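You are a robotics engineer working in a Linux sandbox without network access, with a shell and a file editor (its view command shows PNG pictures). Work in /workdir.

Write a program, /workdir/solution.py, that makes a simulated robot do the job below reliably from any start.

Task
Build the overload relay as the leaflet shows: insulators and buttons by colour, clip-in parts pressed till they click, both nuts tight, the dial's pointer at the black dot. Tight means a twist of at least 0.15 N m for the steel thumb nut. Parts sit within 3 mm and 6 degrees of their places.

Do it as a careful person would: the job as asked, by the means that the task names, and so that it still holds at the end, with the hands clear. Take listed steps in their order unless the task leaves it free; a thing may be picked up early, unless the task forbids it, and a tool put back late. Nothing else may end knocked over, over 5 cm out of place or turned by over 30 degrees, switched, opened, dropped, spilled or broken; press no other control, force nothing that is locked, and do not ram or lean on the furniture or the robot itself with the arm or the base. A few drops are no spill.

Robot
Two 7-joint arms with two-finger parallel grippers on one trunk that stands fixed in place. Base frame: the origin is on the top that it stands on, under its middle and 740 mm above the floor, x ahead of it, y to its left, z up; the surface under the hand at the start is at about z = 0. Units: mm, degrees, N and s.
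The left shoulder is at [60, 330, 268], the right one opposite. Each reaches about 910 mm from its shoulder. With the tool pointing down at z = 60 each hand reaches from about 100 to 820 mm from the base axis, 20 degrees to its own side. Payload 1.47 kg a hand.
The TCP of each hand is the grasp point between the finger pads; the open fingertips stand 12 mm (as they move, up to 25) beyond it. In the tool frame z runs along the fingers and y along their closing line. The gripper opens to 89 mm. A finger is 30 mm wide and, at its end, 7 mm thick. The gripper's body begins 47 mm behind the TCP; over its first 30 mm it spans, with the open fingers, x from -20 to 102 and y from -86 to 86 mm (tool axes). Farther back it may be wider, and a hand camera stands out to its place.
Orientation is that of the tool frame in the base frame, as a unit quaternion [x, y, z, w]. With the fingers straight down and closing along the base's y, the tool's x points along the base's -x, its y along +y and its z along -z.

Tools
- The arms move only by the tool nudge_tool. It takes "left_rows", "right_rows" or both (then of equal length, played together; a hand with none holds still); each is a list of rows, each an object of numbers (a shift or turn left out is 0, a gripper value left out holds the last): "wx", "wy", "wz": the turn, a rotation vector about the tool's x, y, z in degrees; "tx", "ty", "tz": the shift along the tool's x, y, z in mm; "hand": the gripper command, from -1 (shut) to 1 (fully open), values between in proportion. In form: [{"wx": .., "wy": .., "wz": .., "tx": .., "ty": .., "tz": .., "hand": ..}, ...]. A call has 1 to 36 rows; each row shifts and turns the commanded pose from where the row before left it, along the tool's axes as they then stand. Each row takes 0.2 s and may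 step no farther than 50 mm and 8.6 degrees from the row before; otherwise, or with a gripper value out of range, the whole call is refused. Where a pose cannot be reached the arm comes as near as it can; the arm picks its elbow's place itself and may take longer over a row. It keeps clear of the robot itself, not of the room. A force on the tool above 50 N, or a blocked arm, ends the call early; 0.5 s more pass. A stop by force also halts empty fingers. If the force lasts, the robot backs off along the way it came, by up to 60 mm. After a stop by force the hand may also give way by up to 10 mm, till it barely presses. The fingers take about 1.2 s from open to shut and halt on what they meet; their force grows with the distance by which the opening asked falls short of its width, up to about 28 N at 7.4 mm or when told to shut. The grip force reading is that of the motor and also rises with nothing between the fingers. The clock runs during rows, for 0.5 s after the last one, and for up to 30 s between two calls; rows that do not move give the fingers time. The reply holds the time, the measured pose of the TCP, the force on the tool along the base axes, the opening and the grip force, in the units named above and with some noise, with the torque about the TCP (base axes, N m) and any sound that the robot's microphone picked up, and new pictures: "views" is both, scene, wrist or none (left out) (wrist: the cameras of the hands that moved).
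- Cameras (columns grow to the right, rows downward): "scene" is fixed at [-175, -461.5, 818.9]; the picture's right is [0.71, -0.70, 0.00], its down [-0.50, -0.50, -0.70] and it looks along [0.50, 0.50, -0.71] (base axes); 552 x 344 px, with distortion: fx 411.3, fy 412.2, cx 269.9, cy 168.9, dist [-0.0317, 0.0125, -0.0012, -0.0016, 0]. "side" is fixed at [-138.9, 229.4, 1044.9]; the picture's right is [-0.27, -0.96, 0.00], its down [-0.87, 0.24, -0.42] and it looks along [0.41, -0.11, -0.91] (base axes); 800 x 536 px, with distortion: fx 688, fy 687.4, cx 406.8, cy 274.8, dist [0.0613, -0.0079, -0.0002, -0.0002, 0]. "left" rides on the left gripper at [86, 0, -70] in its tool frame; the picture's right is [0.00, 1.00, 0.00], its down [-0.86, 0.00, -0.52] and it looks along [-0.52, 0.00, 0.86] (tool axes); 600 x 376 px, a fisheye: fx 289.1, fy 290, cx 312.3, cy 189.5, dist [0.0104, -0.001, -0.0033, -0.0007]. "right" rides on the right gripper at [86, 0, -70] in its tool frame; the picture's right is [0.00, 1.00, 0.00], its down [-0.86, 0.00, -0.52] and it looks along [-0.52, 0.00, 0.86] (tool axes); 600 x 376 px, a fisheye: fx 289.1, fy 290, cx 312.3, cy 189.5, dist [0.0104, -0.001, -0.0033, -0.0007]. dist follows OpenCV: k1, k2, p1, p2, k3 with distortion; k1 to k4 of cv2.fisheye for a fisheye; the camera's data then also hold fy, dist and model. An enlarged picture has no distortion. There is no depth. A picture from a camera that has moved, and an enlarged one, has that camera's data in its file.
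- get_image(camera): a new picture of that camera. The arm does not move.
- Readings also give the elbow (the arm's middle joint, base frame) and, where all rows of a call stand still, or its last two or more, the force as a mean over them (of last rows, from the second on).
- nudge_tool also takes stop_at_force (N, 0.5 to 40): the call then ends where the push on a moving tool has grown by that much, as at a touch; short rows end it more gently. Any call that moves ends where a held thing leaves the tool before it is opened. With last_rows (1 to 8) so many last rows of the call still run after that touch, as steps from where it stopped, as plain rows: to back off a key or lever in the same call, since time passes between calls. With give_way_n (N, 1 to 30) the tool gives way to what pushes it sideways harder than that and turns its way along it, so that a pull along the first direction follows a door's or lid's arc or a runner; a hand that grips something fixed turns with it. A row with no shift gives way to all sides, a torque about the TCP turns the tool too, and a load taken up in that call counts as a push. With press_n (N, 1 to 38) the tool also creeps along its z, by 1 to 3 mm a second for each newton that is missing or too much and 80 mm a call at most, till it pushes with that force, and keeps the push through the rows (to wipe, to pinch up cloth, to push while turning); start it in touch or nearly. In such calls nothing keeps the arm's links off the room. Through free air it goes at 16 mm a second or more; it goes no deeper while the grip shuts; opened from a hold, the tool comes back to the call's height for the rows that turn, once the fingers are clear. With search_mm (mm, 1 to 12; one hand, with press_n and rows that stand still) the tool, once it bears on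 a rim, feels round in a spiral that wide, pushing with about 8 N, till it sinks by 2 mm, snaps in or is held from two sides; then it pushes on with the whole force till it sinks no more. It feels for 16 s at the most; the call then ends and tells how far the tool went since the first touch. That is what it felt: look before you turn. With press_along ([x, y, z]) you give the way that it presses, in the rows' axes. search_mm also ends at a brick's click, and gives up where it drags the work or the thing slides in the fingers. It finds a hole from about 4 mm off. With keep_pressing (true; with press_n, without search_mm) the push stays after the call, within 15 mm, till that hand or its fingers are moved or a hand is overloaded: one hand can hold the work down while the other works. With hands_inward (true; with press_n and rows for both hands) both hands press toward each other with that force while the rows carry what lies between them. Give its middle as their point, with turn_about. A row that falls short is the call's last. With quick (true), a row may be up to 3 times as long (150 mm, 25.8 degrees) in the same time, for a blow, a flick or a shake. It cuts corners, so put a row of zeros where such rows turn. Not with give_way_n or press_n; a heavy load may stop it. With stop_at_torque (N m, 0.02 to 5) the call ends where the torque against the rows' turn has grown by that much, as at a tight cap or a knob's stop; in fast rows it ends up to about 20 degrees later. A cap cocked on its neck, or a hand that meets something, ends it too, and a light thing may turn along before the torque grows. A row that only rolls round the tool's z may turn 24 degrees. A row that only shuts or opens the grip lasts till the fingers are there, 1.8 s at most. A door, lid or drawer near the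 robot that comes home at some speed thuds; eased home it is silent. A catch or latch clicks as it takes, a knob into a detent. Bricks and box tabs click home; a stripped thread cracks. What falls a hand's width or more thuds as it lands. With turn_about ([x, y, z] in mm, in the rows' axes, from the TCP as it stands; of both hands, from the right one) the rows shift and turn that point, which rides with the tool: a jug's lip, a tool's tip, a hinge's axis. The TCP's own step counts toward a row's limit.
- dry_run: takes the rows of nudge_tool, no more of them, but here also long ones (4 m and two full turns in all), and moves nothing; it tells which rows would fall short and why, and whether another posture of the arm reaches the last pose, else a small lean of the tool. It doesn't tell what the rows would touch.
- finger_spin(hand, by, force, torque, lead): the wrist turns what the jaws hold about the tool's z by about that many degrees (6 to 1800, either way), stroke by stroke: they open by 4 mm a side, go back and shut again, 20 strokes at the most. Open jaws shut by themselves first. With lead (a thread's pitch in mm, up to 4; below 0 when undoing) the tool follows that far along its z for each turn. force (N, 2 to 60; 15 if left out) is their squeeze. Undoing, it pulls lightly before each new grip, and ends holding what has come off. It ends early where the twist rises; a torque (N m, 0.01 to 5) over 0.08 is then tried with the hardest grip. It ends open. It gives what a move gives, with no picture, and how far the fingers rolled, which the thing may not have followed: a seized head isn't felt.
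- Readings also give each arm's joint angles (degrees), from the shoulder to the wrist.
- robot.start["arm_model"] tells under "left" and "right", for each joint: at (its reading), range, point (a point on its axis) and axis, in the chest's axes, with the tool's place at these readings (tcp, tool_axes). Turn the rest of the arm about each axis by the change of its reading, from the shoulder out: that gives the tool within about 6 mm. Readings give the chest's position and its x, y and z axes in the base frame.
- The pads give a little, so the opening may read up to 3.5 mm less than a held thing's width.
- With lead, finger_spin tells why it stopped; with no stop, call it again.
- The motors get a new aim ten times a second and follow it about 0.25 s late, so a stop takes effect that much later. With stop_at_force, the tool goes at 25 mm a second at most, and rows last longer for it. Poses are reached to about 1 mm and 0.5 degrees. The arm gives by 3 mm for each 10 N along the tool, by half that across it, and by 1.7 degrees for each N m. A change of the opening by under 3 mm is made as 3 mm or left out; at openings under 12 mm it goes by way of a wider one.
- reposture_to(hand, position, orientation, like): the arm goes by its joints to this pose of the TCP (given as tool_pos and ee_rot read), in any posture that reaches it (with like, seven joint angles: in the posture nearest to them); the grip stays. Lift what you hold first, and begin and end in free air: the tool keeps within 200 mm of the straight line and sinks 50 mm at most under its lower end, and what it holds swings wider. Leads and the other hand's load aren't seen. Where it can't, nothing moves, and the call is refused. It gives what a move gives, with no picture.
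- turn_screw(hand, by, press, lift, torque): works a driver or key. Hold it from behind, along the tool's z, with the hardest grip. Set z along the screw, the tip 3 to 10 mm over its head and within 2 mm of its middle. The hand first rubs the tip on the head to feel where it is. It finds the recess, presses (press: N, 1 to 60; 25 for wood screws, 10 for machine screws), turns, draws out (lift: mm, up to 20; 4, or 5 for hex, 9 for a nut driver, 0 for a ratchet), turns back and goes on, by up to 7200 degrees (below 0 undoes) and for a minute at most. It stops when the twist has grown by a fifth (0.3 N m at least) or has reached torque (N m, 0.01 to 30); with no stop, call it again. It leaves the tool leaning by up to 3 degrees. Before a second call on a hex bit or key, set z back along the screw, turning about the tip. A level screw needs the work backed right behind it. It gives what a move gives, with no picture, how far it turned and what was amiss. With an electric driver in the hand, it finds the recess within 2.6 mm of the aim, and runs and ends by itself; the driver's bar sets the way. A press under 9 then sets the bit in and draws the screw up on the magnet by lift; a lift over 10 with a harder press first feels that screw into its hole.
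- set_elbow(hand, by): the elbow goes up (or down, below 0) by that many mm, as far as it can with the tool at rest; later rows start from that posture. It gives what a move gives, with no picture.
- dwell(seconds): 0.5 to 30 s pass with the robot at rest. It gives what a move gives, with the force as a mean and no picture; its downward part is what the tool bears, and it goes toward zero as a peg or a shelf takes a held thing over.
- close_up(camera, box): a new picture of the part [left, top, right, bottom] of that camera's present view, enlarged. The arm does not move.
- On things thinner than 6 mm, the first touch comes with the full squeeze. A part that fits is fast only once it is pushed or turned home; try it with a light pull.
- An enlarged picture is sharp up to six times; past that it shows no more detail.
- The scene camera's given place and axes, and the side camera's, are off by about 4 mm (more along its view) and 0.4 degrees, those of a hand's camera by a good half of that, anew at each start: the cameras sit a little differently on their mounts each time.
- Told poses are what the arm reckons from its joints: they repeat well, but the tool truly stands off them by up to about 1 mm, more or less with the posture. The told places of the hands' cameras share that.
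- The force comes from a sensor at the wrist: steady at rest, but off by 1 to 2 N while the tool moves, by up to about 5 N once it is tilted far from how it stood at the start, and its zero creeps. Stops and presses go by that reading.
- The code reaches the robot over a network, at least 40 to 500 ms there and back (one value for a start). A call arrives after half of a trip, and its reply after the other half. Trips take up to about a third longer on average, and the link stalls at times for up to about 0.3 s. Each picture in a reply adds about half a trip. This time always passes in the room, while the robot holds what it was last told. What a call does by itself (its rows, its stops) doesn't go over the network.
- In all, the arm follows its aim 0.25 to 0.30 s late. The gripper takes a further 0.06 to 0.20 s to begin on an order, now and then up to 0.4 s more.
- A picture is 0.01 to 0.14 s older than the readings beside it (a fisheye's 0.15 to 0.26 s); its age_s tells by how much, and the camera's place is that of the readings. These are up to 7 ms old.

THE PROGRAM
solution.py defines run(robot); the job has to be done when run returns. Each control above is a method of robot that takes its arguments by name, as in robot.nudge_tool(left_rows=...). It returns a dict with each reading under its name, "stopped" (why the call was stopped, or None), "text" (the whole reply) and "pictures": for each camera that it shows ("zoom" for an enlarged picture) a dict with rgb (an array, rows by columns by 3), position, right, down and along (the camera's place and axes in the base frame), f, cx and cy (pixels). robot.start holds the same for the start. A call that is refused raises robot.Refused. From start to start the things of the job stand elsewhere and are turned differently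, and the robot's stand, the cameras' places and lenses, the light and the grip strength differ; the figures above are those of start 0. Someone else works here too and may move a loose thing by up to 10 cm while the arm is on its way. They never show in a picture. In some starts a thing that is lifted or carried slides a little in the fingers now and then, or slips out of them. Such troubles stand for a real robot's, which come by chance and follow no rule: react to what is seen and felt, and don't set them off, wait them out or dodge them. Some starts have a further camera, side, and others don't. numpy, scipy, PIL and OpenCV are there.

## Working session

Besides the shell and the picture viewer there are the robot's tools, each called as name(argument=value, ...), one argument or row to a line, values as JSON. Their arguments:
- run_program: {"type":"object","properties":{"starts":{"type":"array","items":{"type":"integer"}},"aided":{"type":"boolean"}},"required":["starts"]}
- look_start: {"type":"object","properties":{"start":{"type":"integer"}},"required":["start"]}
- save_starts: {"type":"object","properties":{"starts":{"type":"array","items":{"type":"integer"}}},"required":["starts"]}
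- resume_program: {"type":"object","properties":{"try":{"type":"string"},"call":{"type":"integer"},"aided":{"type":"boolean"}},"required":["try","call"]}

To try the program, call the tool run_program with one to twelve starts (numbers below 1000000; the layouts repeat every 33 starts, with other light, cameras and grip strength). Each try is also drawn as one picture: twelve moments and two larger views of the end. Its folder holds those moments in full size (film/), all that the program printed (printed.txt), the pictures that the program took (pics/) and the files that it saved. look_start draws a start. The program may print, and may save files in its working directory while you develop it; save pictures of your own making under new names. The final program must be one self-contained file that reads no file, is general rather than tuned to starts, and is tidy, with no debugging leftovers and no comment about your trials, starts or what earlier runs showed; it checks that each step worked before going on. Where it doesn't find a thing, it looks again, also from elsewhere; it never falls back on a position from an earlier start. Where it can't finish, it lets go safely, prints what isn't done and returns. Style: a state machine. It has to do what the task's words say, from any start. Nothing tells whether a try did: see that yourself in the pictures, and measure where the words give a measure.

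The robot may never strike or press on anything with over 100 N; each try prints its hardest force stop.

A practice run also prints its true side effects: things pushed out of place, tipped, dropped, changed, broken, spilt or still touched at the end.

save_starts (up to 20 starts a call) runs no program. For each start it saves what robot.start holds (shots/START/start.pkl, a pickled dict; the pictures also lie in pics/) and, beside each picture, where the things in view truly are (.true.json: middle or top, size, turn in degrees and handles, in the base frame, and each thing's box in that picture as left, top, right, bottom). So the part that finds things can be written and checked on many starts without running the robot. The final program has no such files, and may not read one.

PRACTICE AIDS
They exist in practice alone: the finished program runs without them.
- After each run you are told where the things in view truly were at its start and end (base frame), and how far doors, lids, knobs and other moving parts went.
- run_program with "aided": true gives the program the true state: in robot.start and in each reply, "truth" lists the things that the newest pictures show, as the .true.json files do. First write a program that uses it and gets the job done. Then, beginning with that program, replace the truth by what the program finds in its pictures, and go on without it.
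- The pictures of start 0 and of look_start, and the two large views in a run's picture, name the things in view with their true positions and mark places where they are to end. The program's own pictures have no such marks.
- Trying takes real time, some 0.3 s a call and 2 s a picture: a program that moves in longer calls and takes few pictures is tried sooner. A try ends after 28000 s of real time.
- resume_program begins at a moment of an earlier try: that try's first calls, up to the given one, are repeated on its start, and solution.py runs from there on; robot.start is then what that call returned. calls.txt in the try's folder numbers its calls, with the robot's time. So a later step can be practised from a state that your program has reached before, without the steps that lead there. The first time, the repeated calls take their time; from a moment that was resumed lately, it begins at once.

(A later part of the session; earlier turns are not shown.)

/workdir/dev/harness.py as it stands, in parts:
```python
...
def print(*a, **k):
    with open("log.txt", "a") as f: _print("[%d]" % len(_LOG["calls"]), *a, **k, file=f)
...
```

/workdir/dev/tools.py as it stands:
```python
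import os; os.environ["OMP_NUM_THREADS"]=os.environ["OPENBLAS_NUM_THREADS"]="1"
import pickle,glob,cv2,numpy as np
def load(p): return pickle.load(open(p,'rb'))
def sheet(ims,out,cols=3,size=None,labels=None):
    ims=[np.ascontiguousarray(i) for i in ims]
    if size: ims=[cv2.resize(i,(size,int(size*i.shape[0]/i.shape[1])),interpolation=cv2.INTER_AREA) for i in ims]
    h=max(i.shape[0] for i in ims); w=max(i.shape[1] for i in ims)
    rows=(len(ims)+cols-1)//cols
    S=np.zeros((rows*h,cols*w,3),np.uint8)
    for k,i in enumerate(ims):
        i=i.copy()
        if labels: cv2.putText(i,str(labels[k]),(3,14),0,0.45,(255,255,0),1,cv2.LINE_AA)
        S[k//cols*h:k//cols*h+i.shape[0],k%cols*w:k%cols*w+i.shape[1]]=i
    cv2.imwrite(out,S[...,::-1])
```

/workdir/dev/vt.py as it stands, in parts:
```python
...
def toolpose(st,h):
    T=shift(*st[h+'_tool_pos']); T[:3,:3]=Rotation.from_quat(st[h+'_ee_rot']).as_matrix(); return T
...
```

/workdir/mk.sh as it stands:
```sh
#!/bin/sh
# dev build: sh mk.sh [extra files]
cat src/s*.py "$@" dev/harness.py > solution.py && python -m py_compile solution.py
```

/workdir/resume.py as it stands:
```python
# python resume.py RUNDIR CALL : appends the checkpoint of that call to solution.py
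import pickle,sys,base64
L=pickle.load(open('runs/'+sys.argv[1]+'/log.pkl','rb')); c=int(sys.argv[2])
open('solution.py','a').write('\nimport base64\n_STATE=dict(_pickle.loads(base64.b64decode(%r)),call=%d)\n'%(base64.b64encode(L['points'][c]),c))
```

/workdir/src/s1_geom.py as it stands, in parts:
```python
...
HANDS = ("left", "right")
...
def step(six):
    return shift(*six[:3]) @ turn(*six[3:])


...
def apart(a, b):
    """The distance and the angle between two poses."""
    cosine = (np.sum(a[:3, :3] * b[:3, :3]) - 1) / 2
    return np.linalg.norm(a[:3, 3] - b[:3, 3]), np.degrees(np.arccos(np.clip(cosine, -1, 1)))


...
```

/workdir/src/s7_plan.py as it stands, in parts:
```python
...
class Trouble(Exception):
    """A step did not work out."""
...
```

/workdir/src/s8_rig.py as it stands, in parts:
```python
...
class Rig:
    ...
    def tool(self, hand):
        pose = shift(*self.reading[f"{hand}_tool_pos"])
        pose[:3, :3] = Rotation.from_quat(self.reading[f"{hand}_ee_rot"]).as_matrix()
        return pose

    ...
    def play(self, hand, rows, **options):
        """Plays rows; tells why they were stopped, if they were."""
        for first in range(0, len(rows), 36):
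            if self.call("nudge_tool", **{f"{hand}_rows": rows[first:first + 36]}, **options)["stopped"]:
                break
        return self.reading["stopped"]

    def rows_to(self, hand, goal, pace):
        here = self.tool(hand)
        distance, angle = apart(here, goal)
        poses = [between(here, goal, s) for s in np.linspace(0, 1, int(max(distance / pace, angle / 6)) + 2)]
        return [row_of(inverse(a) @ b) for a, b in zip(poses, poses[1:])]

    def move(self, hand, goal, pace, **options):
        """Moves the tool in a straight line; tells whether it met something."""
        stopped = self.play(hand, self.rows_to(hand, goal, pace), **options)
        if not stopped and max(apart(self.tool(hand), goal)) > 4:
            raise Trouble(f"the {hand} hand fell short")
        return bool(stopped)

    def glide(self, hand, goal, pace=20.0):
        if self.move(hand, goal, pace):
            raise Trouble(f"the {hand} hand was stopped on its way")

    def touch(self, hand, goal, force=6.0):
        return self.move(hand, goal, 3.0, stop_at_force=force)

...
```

```bash
cd /workdir && cat src/sb_carry.py src/sc_fit.py; cat dev/pic.py dev/vt.py dev/fake.py
```

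```text
# ---------------------------------------------------------------------------------------
# Picking parts up, passing them from hand to hand and putting them down
# ---------------------------------------------------------------------------------------

BACKS = (0, 8, 20, 40, 70)


def tools_for(kind, hold, pose, from_above=False):
    """The different tool poses that take a part by a hold."""
    poses = [pose @ symmetry for symmetry in kind.symmetries]
    tools = np.reshape([part @ hold.tool @ roll for part in poses for roll in TWO_WAYS
                        if not from_above or part[2, :3] @ hold.pointing < -0.82], (-1, 4, 4))
    return tools[np.unique(np.round(tools.reshape(-1, 16) + 1e-4, 2), axis=0, return_index=True)[1]]


def backed_off(tool, way):
    """A tool comes and goes along its axis, or straight down and up if it hardly leans."""
    return shift(z=way) @ tool if tool[2, 2] < -0.95 else tool @ shift(z=-way)


def tracks_of(tools, backs=BACKS):
    return np.array([[backed_off(tool, way) for way in backs] for tool in tools])


def tilts(tools):
    return np.degrees(np.arccos(np.clip(-tools[:, 2, 2], -1, 1)))


class Carrier:
    def __init__(self, rig, scout):
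        self.rig, self.scout, self.world = rig, scout, rig.world
        self.hand = self.thing = self.hold = None

    @property
    def in_hand(self):
        """The held part's pose in the tool frame."""
        return self.rig.loads[self.hand][1]

    def plan_pick(self, thing):
        best = (np.inf,)
        for hold, room in itertools.product(thing.kind.holds, (7, 3.5, 2)):
            least = hold.cost + 6 / room
            tools = tools_for(thing.kind, hold, thing.pose, from_above=True)
            for hand in HANDS if len(tools) and least < best[0] else ():
                opening = min(hold.width + 2 * room, WIDEST)
                found = self.rig.planner(hand, opening, but=thing).approach(tracks_of(tools), least + tilts(tools) / 20)
                if found and found[1] < best[0]:
                    best = found[1], hand, hold, tools[found[0]], opening, found[2]
        if len(best) == 1:
            raise OutOfReach(f"no hand can take the {thing.name}")
        return best[1:]

    def pick(self, thing):
        self.rig.make_room(thing.centre)
        hand, hold, tool, opening, posture = self.plan_pick(thing)
        print("pick", thing.name, hand, hold.width, hold.cost, opening, posture.round())  #D
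        grasp = inverse(thing.pose) @ tool
        self.rig.travel(hand, posture, opening)
        for back in (thing.shape.reach + 5, 0):
            view = self.rig.snap(hand, thing.centre, 2.2 * thing.shape.reach + 20)
            seen = examine(view, self.world, thing.kind, thing.pose, thing)
            print("  seen", np.round(np.array(seen.debug, float), 2), np.round(apart(seen.pose, thing.pose), 2))  #D
            if seen.merit < FAIR_MERIT:
                raise Trouble(f"the {thing.name} is not where it was")
            thing.pose = seen.pose
            self.rig.feel_way(hand, backed_off(thing.pose @ grasp, back))
        self.close_on(hand, thing, hold, thing.pose)
        self.world.things.remove(thing)
        self.rig.glide(hand, backed_off(self.rig.tool(hand), BACKS[-1]), 12)
        self.measure()

    def plan_setting_down(self):
        """A roomy place nearby where the part can rest as it did; gives the tool's pose and the posture over it."""
        rig, thing, bench = self.rig, self.thing, self.world.bench
        spots = apply(bench, np.mgrid[-440:441:20, -240:141:20, 0:1].reshape(3, -1).T)
        keep_off = (self.world.bodies(), thing.shape.reach), (self.world.leaflet, 60), (self.world.robot_posts, 110)
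        room = np.min([shape.distance(apply(inverse(pose), spots)) - least for bodies, least in keep_off for shape, pose in bodies]
                      + [np.linalg.norm((spots - arm.shoulder)[:, :2], axis=1) - 240 for arm in rig.arms.values()], 0)
        costs = np.linalg.norm(spots - rig.tool(self.hand)[:3, 3], axis=1) / 150 - np.minimum(room, 45) / 10
        planner = rig.planner(self.hand, min(self.hold.width + 10, WIDEST))
        resting = shift(*-thing.centre[:2], -thing.shape.lowest(thing.pose)) @ thing.pose
        for spot in spots[room > 8][np.argsort(costs[room > 8])][:40]:
            tools = shift(*spot) @ np.array(spun(resting, 360, 30)) @ inverse(self.in_hand)
            found = planner.approach([[shift(z=rise) @ tool for rise in (2, 30, 70)] for tool in tools], np.zeros(len(tools)))
            if found:
                return tools[found[0]], found[2]
        raise OutOfReach(f"there is no room to set the {thing.name} down")

    def set_down(self):
        rig, hand, thing = self.rig, self.hand, self.thing
        tool, posture = self.plan_setting_down()
        resting = tool @ self.in_hand
        rig.travel(hand, posture)
        self.measure()
        rig.glide(hand, shift(z=45) @ resting @ inverse(self.in_hand))
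        rig.touch(hand, shift(z=-6) @ resting @ inverse(self.in_hand), 3.0)
        height = (rig.tool(hand) @ self.in_hand - resting)[2, 3]
        print("  set down", resting[:3, 3].round(), height)  #D
        if height > 5:
            raise Trouble(f"something is in the way of the {thing.name}")
        thing.pose = shift(z=-height) @ rig.tool(hand) @ self.in_hand
        self.let_go(5)
        self.world.things.append(thing)
        rig.glide(hand, shift(z=BACKS[-1]) @ rig.tool(hand), 12)

    def meetings(self, grasp):
        """Costs and poses of the giving tool at which both tools lean alike, straight out from their shoulders."""
        centre = apply(self.in_hand, self.thing.shape.centre)
        for place in itertools.product((160, 210, 260, 310), (-100, -50, 0, 50, 100), (90, 130, 180, 240)):
            outward = unit([(place - self.rig.arms[hand].shoulder) * (1, 1, 0) for hand in (self.hand, other_hand(self.hand))])
            lean = min((1 - grasp[2, 2]) / (1 - outward[0] @ outward[1]), 1)
            tool = shift(*place)
            tool[:3, :3] = Rotation.align_vectors(lean ** 0.5 * outward - (1 - lean) ** 0.5 * Z, [Z, grasp[:3, 2]])[0].as_matrix()
            over_fixture = np.linalg.norm((tool - self.world.bench)[:2, 3]) < 110
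            yield place[2] / 80 + abs(place[1]) / 200 + 2 * over_fixture, tool @ shift(*-centre)

    def plan_passing(self):
        giver, taker = self.hand, other_hand(self.hand)
        own = hand_balls(self.hold.width + 6)
        options = [(cost + hold.cost - 2 * grasp[2, 0], tool, hold, grasp)
                   for hold in self.thing.kind.holds if hold.is_for_fitting for grasp in tools_for(self.thing.kind, hold, self.in_hand)
                   if ball_gap(own, carry_balls(grasp[None], hand_balls(hold.width + 12))[0]) > 1
                   for cost, tool in self.meetings(grasp)]
        planner = self.rig.planner(giver, load=self.rig.loads[giver])
        for _, tool, hold, grasp in sorted(options, key=lambda option: option[0])[:400]:
            if self.world.clearance(carry_balls(np.array([tool, tool @ grasp]), own)).min() > TRAVEL_MARGIN + 6:
                giving = planner.approach(tracks_of([tool], (50, 25, 0)), [0], TRAVEL_MARGIN + 5)
                if giving and giving[1] < 2.5:
                    taking = self.rig.planner(taker, hold.width + 12, beside=[giving[2]]).approach(tracks_of([tool @ grasp]), [0])
                    if taking and taking[1] < 2.5:
                        return giving[2], taking[2], hold, inverse(self.in_hand) @ grasp
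        raise OutOfReach(f"the {self.thing.name} can't be passed to the other hand")

    def pass_over(self):
        giver, taker, shape, width = self.hand, other_hand(self.hand), self.thing.shape, self.hold.width
        giving, taking, hold, grasp = self.plan_passing()
        self.rig.travel(giver, giving)
        print("pass", giving.round(), taking.round(), self.rig.tool(giver)[:3, 3].round())
        self.rig.swing_open(taker, taking, hold.width + 12)
        pose = self.rig.tool(giver) @ self.in_hand
        for back in (25, 0):
            view = self.rig.snap(taker, apply(pose, shape.centre), 2 * shape.reach + 24)
            before = pose
            pose, share = fit_pose([view], shape, pose, np.diag([2.5, 2.5, 2.5, 2, 2, 2]), (4, 3, 2, 1.2, 0.7, 0.5))
            print("  offered", round(share, 2), (inverse(before) @ pose)[:3, 3].round(2), turn_of(inverse(before) @ pose).round(1))
            self.rig.feel_way(taker, pose @ grasp @ shift(z=-back))
            print("  short by", np.round(apart(self.rig.tool(taker), pose @ grasp @ shift(z=-back)), 2))
        self.close_on(taker, self.thing, hold, pose)
        print("  forces", self.rig.force(giver), self.rig.force(taker))
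        self.rig.grip(giver, width + 8)
        self.rig.loads[giver] = None
        self.rig.glide(giver, self.rig.tool(giver) @ shift(z=-50), 10)
        self.measure()

    def close_on(self, hand, thing, hold, pose):
        in_hand = inverse(self.rig.tool(hand)) @ pose
        self.rig.grip(hand, 0)
        print("  gap", self.rig.gap(hand), hold.width)
        if not -3.6 < self.rig.gap(hand) - hold.width < 1.5:
            raise Trouble(f"the fingers did not close on the {thing.name}")
        self.hand, self.thing, self.hold = hand, thing, hold
        self.rig.loads[hand] = thing.shape, in_hand

    def measure(self):
        """Looks how the part lies between the fingers."""
        shape, tool = self.thing.shape, self.rig.tool(self.hand)
        view = self.rig.snap(self.hand, apply(tool @ self.in_hand, shape.centre), 2 * shape.reach + 16)
        spread = np.kron(np.eye(2), self.in_hand[:3, :3].T) @ np.diag([2, 2, 1, 1, 5, 1])
        pose, share = fit_pose([view], shape, view.tool @ self.in_hand, spread, (3, 2, 1.2, 0.7, 0.4))
        change = inverse(view.tool) @ pose @ inverse(self.in_hand)
        print("  in hand", round(share, 2), (apply(inverse(view.tool) @ pose, shape.centre) - apply(self.in_hand, shape.centre)).round(2), turn_of(change).round(1))
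        self.rig.loads[self.hand] = shape, inverse(view.tool) @ pose

    def let_go(self, room):
        self.rig.grip(self.hand, min(self.hold.width + 2 * room, WIDEST))
        self.rig.loads[self.hand] = None


# ---------------------------------------------------------------------------------------
# Fitting parts
# ---------------------------------------------------------------------------------------

HOVER = 100.0


class Fitter:
    def __init__(self, rig, carrier):
        self.rig, self.carrier, self.world = rig, carrier, rig.world

    def plan(self, job):
        carrier = self.carrier
        seats = np.array([job.seat @ symmetry for symmetry in job.kind.symmetries])
        tools = self.world.bench @ seats @ inverse(carrier.in_hand)
        seats, tools = seats[tilts(tools) < 30], tools[tilts(tools) < 30]
        tracks = [[shift(z=rise) @ tool for rise in np.linspace(0, HOVER - job.seat[2, 3], 7)] for tool in tools]
        for room in (5, 3, 2):
            found = self.rig.planner(carrier.hand, carrier.hold.width + 2 * room).approach(tracks, np.zeros(len(tracks)))
            if found:
                return seats[found[0]], found[2], room
        raise OutOfReach(f"the {job.kind.name} can't be brought to its seat as it is held")

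    def post_watcher(self, job):
        """Brings the other hand's camera to where it sees the seat from aside."""
        hand, watcher = self.carrier.hand, other_hand(self.carrier.hand)
        target = apply(self.world.bench @ job.seat, (0, 0, job.entry + 10))
        poses = looking_poses(target, 300, (55, 65, 45), 30.0)
        closing = self.rig.tool(hand)[:3, 1]
        costs = np.repeat([0, 0.3, 0.6], len(poses) // 3) + 3 * (poses[:, :3, 1] @ closing) ** 2
        posture = self.rig.posture(hand)
        lowered, _ = self.rig.arms[hand].solve(shift(z=job.seat[2, 3] - HOVER) @ self.rig.tool(hand), posture[None])
        planner = self.rig.planner(watcher, WIDEST, beside=[posture, lowered[0]])
        points = target + np.array([(x, y, z) for x in (-5, 5) for y in (-5, 5) for z in (-5, 5)])
        _, outlook = self.rig.best_outlook({watcher: planner}, poses, costs, points)
        self.rig.swing_open(watcher, outlook, WIDEST)

    def sight_fixture(self, hand):
        bench = self.world.bench
        view = self.rig.snap(hand, apply(bench, (0, 0, 30)), 200)
        blockers = self.world.bodies()[1:] + [(load[0], self.rig.tool(side) @ load[1]) for side, load in self.rig.loads.items() if load]
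        pose, share = fit_pose([view], FIXTURE, bench, level_spread(bench, 2, 2, 0.3, 0.5), (3, 2, 1.3, 0.9, 0.6), in_sight(view, blockers))
        print("  fixture", hand, round(share, 2), (inverse(bench) @ pose)[:3, 3].round(2), turn_of(inverse(bench) @ pose).round(2))
        return pose

    def both_views(self, hand, target, width):
        """Where a hand's camera puts the fixture, and both cameras' pictures of a point, brought to agree on it."""
        benches = {side: self.sight_fixture(side) for side in HANDS}
        views = [self.rig.snap(side, target, width) for side in HANDS]
        for side, view in zip(HANDS, views):
            view.camera = benches[hand] @ inverse(benches[side]) @ view.camera
        return benches[hand], views

    def take_aim(self):
        carrier, shape = self.carrier, self.carrier.thing.shape
        self.rig.pause()
        tool = self.rig.tool(carrier.hand)
        held = tool @ carrier.in_hand
        bench, views = self.both_views(carrier.hand, apply(held, shape.centre), 2 * shape.reach + 20)
        spread = np.kron(np.eye(2), carrier.in_hand[:3, :3].T) @ np.diag([3, 1.5, 3, 1, 5, 1])
        for use in ([views[HANDS.index(carrier.hand)]], views):
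            pose, share = fit_pose(use, shape, held, spread, (3, 2, 1.2, 0.7, 0.4), self.world.bodies())
            print("  aim", len(use), [round(float(agreement([v], shape, pose, self.world.bodies())), 2) for v in use], (inverse(tool) @ pose - carrier.in_hand)[:3, 3].round(2), turn_of(inverse(tool) @ pose @ inverse(carrier.in_hand)).round(1))
        self.rig.loads[carrier.hand] = shape, inverse(tool) @ pose
        return bench


from vt import *
import sys
L=rlog(sys.argv[1] if sys.argv[1].isdigit() else '/workdir/runs/'+sys.argv[1]); ims=[];lab=[]
size=400
for a in sys.argv[2:]:
    if a.startswith('s'): size=int(a[1:]); continue
    lo,hi=map(int,(a.split('-')*2)[:2])
    for m in L['views']:
        if lo<=m['call']<=hi:
            v=rview(m); ims.append(draw(v,[(KINDS[n].shape if n in KINDS else FIXTURE,p) for n,p,*_ in m.get('fits',[])[-1:]])); lab.append('%d %s'%(m['call'],m['by']))
sheet(ims,'/tmp/a.png',min(len(ims),1600//size),size,lab)
from tools import *
import glob
for f in sorted(glob.glob('/workdir/src/s*.py')): exec(compile(open(f).read(),f,'exec'))
def toolpose(st,h):
    T=shift(*st[h+'_tool_pos']); T[:3,:3]=Rotation.from_quat(st[h+'_ee_rot']).as_matrix(); return T
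def lview(path,h,mount=None):
    p=load(path); return View(p,toolpose(p['state'],h),p['state'][h+'_finger_gap'],mount)
def draw(v,items,gamma=0.7,k=1,blockers=()):
    im=(255*(v.rgb/255.)**gamma).astype(np.uint8)
    im=cv2.resize(im,None,fx=k,fy=k,interpolation=cv2.INTER_CUBIC)
    for sh,pose in items:
        _,_,px,n=v.visible_edges(sh,pose,blockers)
        for p in (px+0.5)*k-0.5: cv2.circle(im,(int(p[0]*16),int(p[1]*16)),14,(0,255,0),-1,cv2.LINE_AA,4)
    return im
def dims(shape,ms,poses):
    """per-solid corrections from matches"""
    for k,s in enumerate(shape.solids):
        A=[];B=[];W=[]
        for m,pose in zip(ms,poses):
            sel=shape.owner[m.numbers]==k
            if not sel.any(): continue
            P=m.points[sel]; r=m.misfit(pose)[sel]
            g=np.stack([(dots(m.view.project(apply(pose,P+0.01*e))-m.found[sel],m.normals[sel])-r)/0.01 for e in np.eye(3)],1)
            u=(P-s.centre)/np.maximum(s.half,1e-9)
            if s.is_mark: u[:,2]=1
            sx,sy=g[:,0]*u[:,0]/2,g[:,1]*u[:,1]/2
            if s.is_round: sx,sy=sx+sy,0*sy
            A.append(np.stack([g[:,0],g[:,1],sx,sy,g[:,2]*(1-u[:,2])/2,g[:,2]*(1+u[:,2])/2],1));B.append(r);W.append(m.trust[sel])
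        if not A: continue
        A=np.concatenate(A);B=np.concatenate(B);W=np.concatenate(W); x=np.zeros(6)
        for c in [4,3,2,1.5,1,1,.7,.7,.7]:
            w=W/(1+((B+A@x)/c)**2)**2
            x=-np.linalg.solve((A.T*w)@A+np.eye(6)*0.3,(A.T*w)@B)
        sz=2*s.half[:2]+x[2:4]
        print(k,'cyl' if s.is_round else 'box',s.colour,'size',sz[:1 if s.is_round else 2].round(2),'z',(s.centre[2]+np.array([-1,1])*s.half[2]+x[4:]).round(2),'at',(s.centre[:2]+x[:2]).round(2),'n',len(B),'good %.2f'%np.mean((np.abs(B+A@x)<0.8)*W))
np.set_printoptions(suppress=True,linewidth=160)
import os,json
def rundir(r):
    return r if os.path.isdir(str(r)) else glob.glob('/workdir/runs/%03d_*'%int(r))[0]
def rlog(r):
    d=rundir(r); L=load(d+'/log.pkl'); L['dir']=d; L['s']=int(d.split('start')[-1].split('_')[0]); fs=sorted(glob.glob(d+'/pics/*_zoom.png'),key=lambda f:int(os.path.basename(f).split('_')[0]))
    for m,f in zip(L['views'],fs[-len(L['views']):]): m['file']=f
    return L
def rview(m):
    p=dict(m['pic']); p['rgb']=cv2.imread(m['file'])[...,::-1].copy()
    v=View(p,m['tool'],m['mount']); v.camera=m.get('camera',v.camera); v.hands=in_sight(v,[(hand_shape(g),t) for g,t in m.get('hands',[(m['gap'],m['tool'])])]); v.arm_balls=m['balls']; v.white=m.get('white'); return v
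def fitdims(vs,shape,pose,reaches=(5,3,2,1.2),sp=None,reach=1.5,out='/tmp/a.png',cols=4,size=480):
    pose,a=fit_pose(vs,shape,pose,level_spread(pose,5,3,.3,5) if sp is None else sp,reaches); print('agree',a)
    ps=[]
    for v in vs:
        S=np.zeros((6,2)); S[:3]=pose[:3,:3].T@v.camera[:3,:2]*0.5
        ps.append(fit_pose([v],shape,pose,S,(1,.7))[0])
    dims(shape,[Match(v,shape,p,(),reach) for v,p in zip(vs,ps)],ps)
    if out: sheet([draw(v,[(shape,p)]) for v,p in zip(vs,ps)],out,cols,size)
    return pose
from vt import *
import pickle
class FakeRobot:
    class Refused(Exception): pass
def fake_rig(L, point=None, call=None):
    r=FakeRobot(); r.start=dict(L["start"], pictures={h: dict(p, rgb=np.zeros((376, 600, 3), np.uint8)) for h, p in L["start"]["pictures"].items()})
    rig=Rig(r); scout=Scout(rig); W=rig.world
    S=pickle.loads(L['points'][point or max(L['points'])])
    rig.mounts, rig.whites, rig.rests = S["mounts"], S["whites"], S["rests"]; scout.set_bench(S["bench"]); W.leaflet = [(LEAFLET, p) for p in S["leaflet"]]
    for n, p, m, f in S["things"]:
        W.things.append(Thing(KINDS[n], p, m)); W.things[-1].is_fitted = f
    rig.reading=L['calls'][(call or len(L['calls']))-1][2]
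    return rig,scout
```

```bash
cd /workdir && python - <<'E'
import pickle
L=pickle.load(open('runs/023_start1/log.pkl','rb'))
for c in L['calls'][-4:]:
    print(c[0], str(c[1])[:400]); print(c[2]['text'][:900]); print('--')
E
cat runs/023_start1/log.txt | head -40; ls runs | tail -5; df -h . | tail -1
```

```text
nudge_tool {'left_rows': [{}, {}, {}, {}, {}, {}, {}, {}], 'press_n': 5, 'give_way_n': 2, 'press_along': [-0.023747945216443873, -0.008732392393373867, 0.9996798389589965]}
time_s: 873.1
left_tool_pos: [265.1, -73.7, 67.9]
left_ee_rot: [-0.624, 0.781, -0.004, -0.011]
left_force: [0.0, -0.2, 4.9]
left_mean force: [-0.6, 0.41, 4.77]
left_torque: [0.18, -0.04, 0.0]
left_finger_gap: 12.7
left_finger_force: 27.7
left_joint angles: [58.8, 11.4, 3.9, 132.6, 0.6, 35.3, -40.6]
left_elbow: [113.9, 235.0, 544.8]
right_tool_pos: [387.4, -177.9, 192.3]
right_ee_rot: [0.896, -0.327, -0.282, -0.104]
right_force: [-0.4, 0.0, -0.6]
right_mean force: [-0.35, -0.05, -0.41]
right_torque: [0.02, 0.0, -0.03]
right_finger_gap: 88.7
right_finger_force: 0.1
right_joint angles: [7.5, -1.0, 1.1, 126.1, 26.0, 80.7, 38.5]
right_elbow: [106.9, -323.0, 561.9]
left joints allow a turn about the tool's z of: [140.0, -250.0]
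chest position: [-0.1, 0.0, 268.0]
chest axes: [[1.0, 0.0, 0.0], [0.0, 1.0, 0.0], [0.0, 0.0, 1.0]]
--
nudge_tool {'left_rows': [{}, {}, {}, {}, {}, {}, {}, {}], 'press_n': 10, 'give_way_n': 2, 'press_along': [-0.022185669662242335, -0.0074839365506256285, 0.9997258558001508]}
time_s: 875.3
left_tool_pos: [265.2, -73.8, 67.9]
left_ee_rot: [-0.624, 0.781, -0.006, -0.011]
left_force: [-1.1, 0.4, 10.3]
left_mean force: [-1.01, 0.89, 9.35]
left_torque: [0.23, -0.01, 0.02]
left_finger_gap: 12.7
left_finger_force: 27.9
left_joint angles: [58.8, 11.4, 3.9, 132.6, 0.6, 35.1, -40.6]
left_elbow: [113.9, 235.0, 544.8]
right_tool_pos: [387.4, -177.9, 192.3]
right_ee_rot: [0.896, -0.327, -0.282, -0.104]
right_force: [-0.3, -0.2, -0.3]
right_mean force: [-0.36, -0.08, -0.43]
right_torque: [0.03, 0.0, -0.03]
right_finger_gap: 88.7
right_finger_force: 0.1
right_joint angles: [7.5, -1.0, 1.1, 126.1, 26.0, 80.7, 38.5]
right_elbow: [106.9, -323.0, 561.9]
left joints allow a turn about the tool's z of: [140.0, -250.0]
chest position: [-0.1, 0.0, 268.0]
chest axes: [[1.0, 0.0, 0.0001], [0.0, 1.0, 0.0], [-0.0001, 0.0, 1.0]]
--
nudge_tool {'left_rows': [{'hand': -0.4864864864864864}]}
time_s: 876.9
left_tool_pos: [265.0, -73.4, 67.8]
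left_ee_rot: [-0.624, 0.781, -0.006, -0.011]
left_force: [-0.2, -0.8, -0.7]
left_mean force: [-0.25, -0.76, -0.56]
left_torque: [0.11, -0.02, 0.01]
left_finger_gap: 22.8
left_finger_force: 0.1
left_joint angles: [58.7, 11.3, 4.0, 132.7, 0.6, 35.2, -40.6]
left_elbow: [113.1, 235.0, 545.0]
right_tool_pos: [387.4, -177.9, 192.2]
right_ee_rot: [0.896, -0.327, -0.282, -0.104]
right_force: [-0.6, -0.1, -0.4]
right_mean force: [-0.34, -0.07, -0.43]
right_torque: [0.02, -0.03, -0.04]
right_finger_gap: 88.7
right_finger_force: 0.1
right_joint angles: [7.5, -1.0, 1.1, 126.1, 26.0, 80.7, 38.5]
right_elbow: [106.9, -323.0, 561.9]
left joints allow a turn about the tool's z of: [140.0, -250.0]
chest position: [-0.1, 0.0, 268.0]
chest axes: [[1.0, 0.0, 0.0], [0.0, 1.0, 0.0], [0.0, 0.0, 1.0]]
--
nudge_tool {'left_rows': [{'tx': 0.40109045176859404, 'ty': 0.07082083534265848, 'tz': -16.244894916827917, 'wx': 0.0, 'wy': 0.0, 'wz': 0.0}, {'tx': 0.4010904517685958, 'ty': 0.07082083534271533, 'tz': -16.24489491682793, 'wx': 0.0, 'wy': 0.0, 'wz': 0.0}, {'tx': 0.40109045176859404, 'ty': 0.07082083534265848, 'tz': -16.244894916827917, 'wx': 0.0, 'wy': 0.0, 'wz': 0.0}, {'tx': 0.40109045176859404, 'ty': 0.070
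time_s: 878.3
left_tool_pos: [263.7, -72.4, 126.9]
left_ee_rot: [-0.624, 0.781, -0.006, -0.011]
left_force: [-0.4, -0.7, -0.8]
left_torque: [0.11, -0.06, 0.0]
left_finger_gap: 22.8
left_finger_force: 0.1
left_joint angles: [58.1, 3.9, 4.7, 130.5, 1.2, 44.7, -40.8]
left_elbow: [95.0, 266.0, 556.9]
right_tool_pos: [387.4, -177.9, 192.2]
right_ee_rot: [0.896, -0.327, -0.282, -0.104]
right_force: [-0.2, 0.0, -0.6]
right_torque: [0.01, 0.03, -0.01]
right_finger_gap: 88.7
right_finger_force: 0.0
right_joint angles: [7.5, -1.0, 1.1, 126.1, 26.0, 80.7, 38.5]
right_elbow: [106.9, -323.0, 561.9]
left joints allow a turn about the tool's z of: [130.0, -210.0]
chest position: [-0.1, 0.0, 268.0]
chest axes: [[1.0, 0.0, 0.0], [0.0, 1.0, 0.0], [0.0, 0.0, 1.0]]
--
[586] CHECKPOINT 11
[586] pick yellow insulator left 12.8 0.0 26.8 [ 79.  43.   0.  59.  -0.  77. 123.]
[595]   seen [1.   0.94 1.   1.   1.  ] [2.24 0.25]
[599]   seen [0.97 0.92 1.   1.   1.  ] [0.46 1.43]
[601]   gap 12.7 12.8
[604]   in hand 0.88 [-1.04  0.8   1.45] [ 0.4  0.9 -0. ]
[613]   fixture left 0.82 [-0.81  0.64 -0.97] [ 0.12 -0.05 -0.13]
[614]   fixture right 0.89 [-0.69 -0.08 -0.46] [-0.15  0.1  -0.02]
[616]   aim 1 [0.82] [-0.05 -0.25  0.77] [-0.2  0.1  0. ]
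[616]   aim 2 [0.8, 1.0] [ 0.69 -0.3  -0.62] [ 0.  -1.9  0. ]
[617]     corrected [-0.5 -0.1 37. ] [-0.1 -0.   0.3] [-0. -0. -1.] gap 12.7  
[618]     touch [0.2 0.1 0.1] [-0.1 -0.   0.2] [-0. -1. -0.] gap 12.7 stopped in row 14 (left hand): the force on the tool changed by as muc 
[619]     press 5 [0.2 0.3 0.1] [-0.1  0.1  0.2] [ 0. -0.  5.] gap 12.7  
[620]     press 10 [0.1 0.6 0.1] [0.1 0.1 0.2] [-1.  0. 10.] gap 12.7  
[621]     open [0.1 0.2 0. ] [0.1 0.1 0.2] [-0. -1. -1.] gap 22.8  
[622] Traceback (most recent call last):
  File "solution.py", line 1899, in run
    _run(rec)
    ~~~~^^^^^
  File "solution.py", line 1827, in run
    rig.glide(h, shift(z=HOVER - job.seat[2, 3]) @ rig.tool(h))
    ~~~~~~~~~^^^^^^^^^^^^^^^^^^^^^^^^^^^^^^^^^^^^^^^^^^^^^^^^^^
  File "solution.py", line 1096, in glide
    if self.move(hand, goal, pace):
       ~~~~~~~~~^^^^^^^^^^^^^^^^^^
  File "solution.py", line 1092, in move
    raise Trouble(f"the {hand} hand fell short")
<run_path>.Trouble: the left hand fell short

[622] real 63 s, cpu 2 s, calls 622, pictures 7
019_start1
020_start1
021_start1
022_start1
023_start1
/dev/vda        252G  2.5G   79G   3% /
```

```bash
cd /workdir/dev && cat > t23.py <<'E'
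from vt import *
import sys
for r in sys.argv[1:]:
    L=load('/workdir/runs/'+r+'/log.pkl'); prev=None
    for i,(n,k,rep,_) in enumerate(L['calls']):
        if n=='nudge_tool' and prev and not rep.get('stopped') and 'press_n' not in k:
            for h in HANDS:
                rows=k.get(h+'_rows')
                if not rows or 'tx' not in rows[0]: continue
                T=toolpose(prev,h); T0=T.copy()
                for w in rows: T=T@step([w[a] for a in ('tx','ty','tz','wx','wy','wz')])
                d=np.linalg.norm((T-T0)[:3,3])
                if d>30:
                    e=(toolpose(rep,h)-T)[:3,3]
                    nx=L['calls'][i+1][2] if i+1<len(L['calls']) and L['calls'][i+1][0]=='dwell' else None
                    print(i+1,h[0],len(rows),round(d/len(rows),1),e.round(1), (toolpose(nx,h)-T)[:3,3].round(1) if nx else '')
        if 'left_tool_pos' in rep: prev=rep
E
python t23.py 020_start1 023_start1 015_start1 | head -60
```

```text
531 r 17 2.9 [ 0.1  0.3 -0.6] [ 0.2  0.4 -0.5]
536 r 6 11.7 [ 0.3 -0.4  0.9] [ 0.3 -0.5  0.6]
549 r 6 11.7 [ 0.  -0.6  0.6] 
556 l 17 2.9 [-0.7  0.3  0.8] [-0.7  0.2  1. ]
561 l 6 11.7 [ 0.3 -0.5  0.3] [ 0.4 -0.4  0.2]
580 l 4 16.3 [-0.7  2.  -6. ] [-0.3  1.7 -6. ]
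592 l 36 2.9 [-0.9 -0.8  1.3] 
593 l 15 2.9 [-0.2 -0.7  0.7] [-0.3 -0.7  1. ]
598 l 6 11.7 [0.1 0.5 0.5] [0.1 0.5 0.2]
596 l 36 3.0 [-0.7 -1.5 -0.3] 
597 l 14 3.0 [-0.7 -0.3 -0.5] [-0.7 -0.4  0. ]
602 l 6 11.7 [0.7 0.2 0.7] [0.7 0.1 0.6]
622 l 4 16.3 [-1.3  1.  -5.9] 
142 l 13 2.9 [0.1 0.2 0.8] [0.1 0.1 1.1]
145 l 12 2.8 [-0.8  0.2 -0.1] 
147 l 6 11.7 [0.1 0.2 0.6] [0.1 0.2 0.3]
160 r 15 2.8 [-0.   0.4 -0. ] [-0.   0.3  0.2]
166 l 6 8.3 [-0.4  0.2 -0.3] [-0.2 -0.1 -0.2]
179 r 3 17.2 [ 0.3 -0.3  0. ] [ 0.2 -0.3  0.5]
190 r 5 17.0 [-0.   1.4 -6.5] [ 0.3  1.6 -6.7]
202 r 13 3.0 [0.6 0.5 0.2] [0.8 0.7 0.6]
205 r 12 2.8 [-0.4 -0.5 -0.8] 
207 r 6 11.7 [ 0.2  0.4 -0.3] [ 0.2  0.4 -0.3]
220 l 15 3.0 [ 0.4  0.1 -0.5] [ 0.5  0.2 -0.4]
226 r 5 10.0 [-0.4  0.6  0.2] [-0.3  0.7  0. ]
239 l 3 17.4 [ 0.6  0.5 -0.2] [0.7 0.5 0.1]
250 l 5 17.0 [ 0.1 -0.8 -8.8] [ 0.2 -0.8 -8.5]
262 r 13 2.9 [ 0.1 -0.4  0.6] [ 0.1 -0.2  0.7]
265 r 11 3.0 [-0.8  0.2 -0.2] 
267 r 6 11.7 [ 0.3 -0.   0.7] [ 0.5 -0.3  0.2]
280 l 15 3.0 [ 0.2 -0.3 -1.1] [ 0.3 -0.2 -0.8]
286 r 5 10.0 [-0.4 -0.4 -0.5] [-0.4 -0.4 -0.7]
298 l 3 17.3 [0.6 0.2 0.1] [0.5 0.3 0.2]
310 l 5 17.0 [ -0.5   1.2 -11.8] [ -0.5   1.  -12.1]
325 r 20 3.0 [-0.6  0.1 -2. ] 
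327 r 6 11.7 [-0.4  0.3 -0.4] [-0.1  0.3 -0.5]
346 r 3 16.7 [ -0.9  -0.7 -10.3] [ -0.8  -0.6 -10.6]
362 l 19 2.9 [-0.4  0.5 -0.5] 
364 l 6 11.7 [-0.3 -0.2  0.3] [-0.2 -0.3  0.2]
378 r 15 2.9 [-0.3  0.5 -0.4] [-0.3  0.4 -0.5]
384 l 6 8.3 [-0.4  0.2 -0.8] [-0.3  0.  -0.8]
398 r 3 17.3 [-0.3 -0.1  0.1] [-0.4 -0.1  0.4]
408 r 5 17.0 [ 0.  -0.4 -3.8] [ 0.2 -0.3 -3.9]
420 l 13 2.9 [ 0.2 -0.7 -0.5] [-0.1 -0.7 -0.6]
423 l 12 2.8 [ 0.7  0.7 -0.9] 
425 l 6 11.7 [-0.  -0.7  0.5] [-0.  -0.7  0.2]
433 l 4 16.3 [-0.3  0.3 -0.6] [-0.4  0.1 -0.1]
443 l 5 17.0 [-0.8 -0.5 -3.3] [-0.8 -0.7 -3.8]
457 l 13 2.9 [-0.3  0.8 -0.6] [-0.6  0.7 -0.4]
460 l 12 2.8 [-0.1  0.3 -0.7] 
462 l 6 11.7 [ 0.8  0.1 -0.4] [ 0.8 -0.2 -0.1]
470 l 4 16.2 [ 0.1 -0.5 -0. ] [ 0.1 -0.2  0.3]
482 l 5 17.0 [  1.    1.9 -12.4] [  1.1   1.7 -12.8]
496 l 13 2.9 [ 0.8 -0.5 -0.7] [ 0.8 -0.6 -0.2]
499 l 12 2.8 [-0.4  0.1 -1. ] 
501 l 6 11.7 [-0.1  1.1 -0.4] [-0.   0.8  0. ]
506 l 4 16.3 [ 0.5  0.6 -0.2] [ 0.4  0.3 -0.6]
517 l 5 17.0 [ 0.4  1.1 -8.2] [ 0.4  0.9 -8.4]
530 r 36 3.0 [-0.2 -0.3 59.4] 
531 r 31 3.0 [-0.1  0.2 92.7] [-0.1  0.2 92.7]
```

```bash
cd /workdir && python - <<'E'
import re
p='src/s8_rig.py'; s=open(p).read()
old=s[s.index('    def move(self'):s.index('    def glide(')]
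new='''    def move(self, hand, goal, pace, **options):
        """Moves the tool in a straight line; tells whether it met something.

        After a press the arm's aim lies deeper than the tool, so a second go may be needed.
        """
        for _ in range(2):
            if self.play(hand, self.rows_to(hand, goal, pace), **options):
                return True
            if max(apart(self.tool(hand), goal)) < 3:
                return False
        raise Trouble(f"the {hand} hand fell short")

'''
open(p,'w').write(s.replace(old,new))
E
sh mk.sh dev/e6.py && python resume.py 020_start1 585
```

```text
(no output)
```

resume_program(
  try="020_start1",
  call=585,
  aided=true,
)

```text
start 1: the program ran to its end; ended at 1546 s after 345 calls; force stops 1, the hardest at 50 N; side effects: none; picture: runs/024_start1/film.png
truly, at the start (base frame, mm): red insulator middle [120.0, -226.0, 5.0], turned 72.0 degrees; yellow insulator middle [194.0, -323.0, 5.0], turned -121.0 degrees; blue insulator middle [121.0, -154.0, 5.0], turned -161.0 degrees; red phase barrier middle [379.0, 242.0, 18.0], turned -88.0 degrees; red phase barrier middle [380.0, 198.0, 18.0], turned -88.0 degrees; white trip bar middle [435.0, 89.0, -3.0], turned -56.0 degrees; grey relay cover middle [485.0, -419.0, 13.0], turned -115.0 degrees; bimetal heater middle [166.0, 66.0, 2.0], turned 113.0 degrees; copper pin middle [275.0, -225.0, 28.0], turned -88.0 degrees; bimetal heater middle [410.0, -140.0, 2.0], turned -77.0 degrees; copper pin middle [277.0, -269.0, 28.0], turned -88.0 degrees; bimetal heater middle [121.0, -109.0, 2.0], turned -56.0 degrees; copper pin middle [278.0, -313.0, 28.0], turned -88.0 degrees; grey contact block middle [501.0, 297.0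, 5.0], turned 28.0 degrees; steel thumb nut middle [191.0, -475.0, 0.0], turned -131.0 degrees; steel thumb nut middle [365.0, -354.0, 0.0], turned -53.0 degrees
truly, at the end (base frame, mm): red insulator middle [263.0, -35.0, 41.0], turned 91.0 degrees; yellow insulator middle [264.0, -75.0, 41.0], turned 92.0 degrees; blue insulator middle [266.0, -115.0, 41.0], turned 65.0 degrees; red phase barrier middle [300.0, -53.0, 25.0], turned 92.0 degrees; red phase barrier middle [302.0, -93.0, 25.0], turned 92.0 degrees; white trip bar middle [300.0, -73.0, 48.0], turned -88.0 degrees; grey relay cover middle [319.0, -73.0, 49.0], turned -88.0 degrees; bimetal heater middle [301.0, -73.0, 31.0], turned 92.0 degrees; copper pin middle [263.0, -34.0, 36.0], turned 107.0 degrees; bimetal heater middle [299.0, -33.0, 31.0], turned 92.0 degrees; copper pin middle [264.0, -74.0, 36.0], turned 107.0 degrees; bimetal heater middle [302.0, -113.0, 31.0], turned -88.0 degrees; copper pin middle [266.0, -114.0, 36.0], turned 16.0 degrees; grey contact block middle [341.0, -74.0, 38.0], turned -88.0 degrees; steel thumb nut middle [339.0, -17.0, 67.0], turned -13.0 degrees; steel thumb nut middle [343.0, -127.0, 65.0], turned 46.0 degrees
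```

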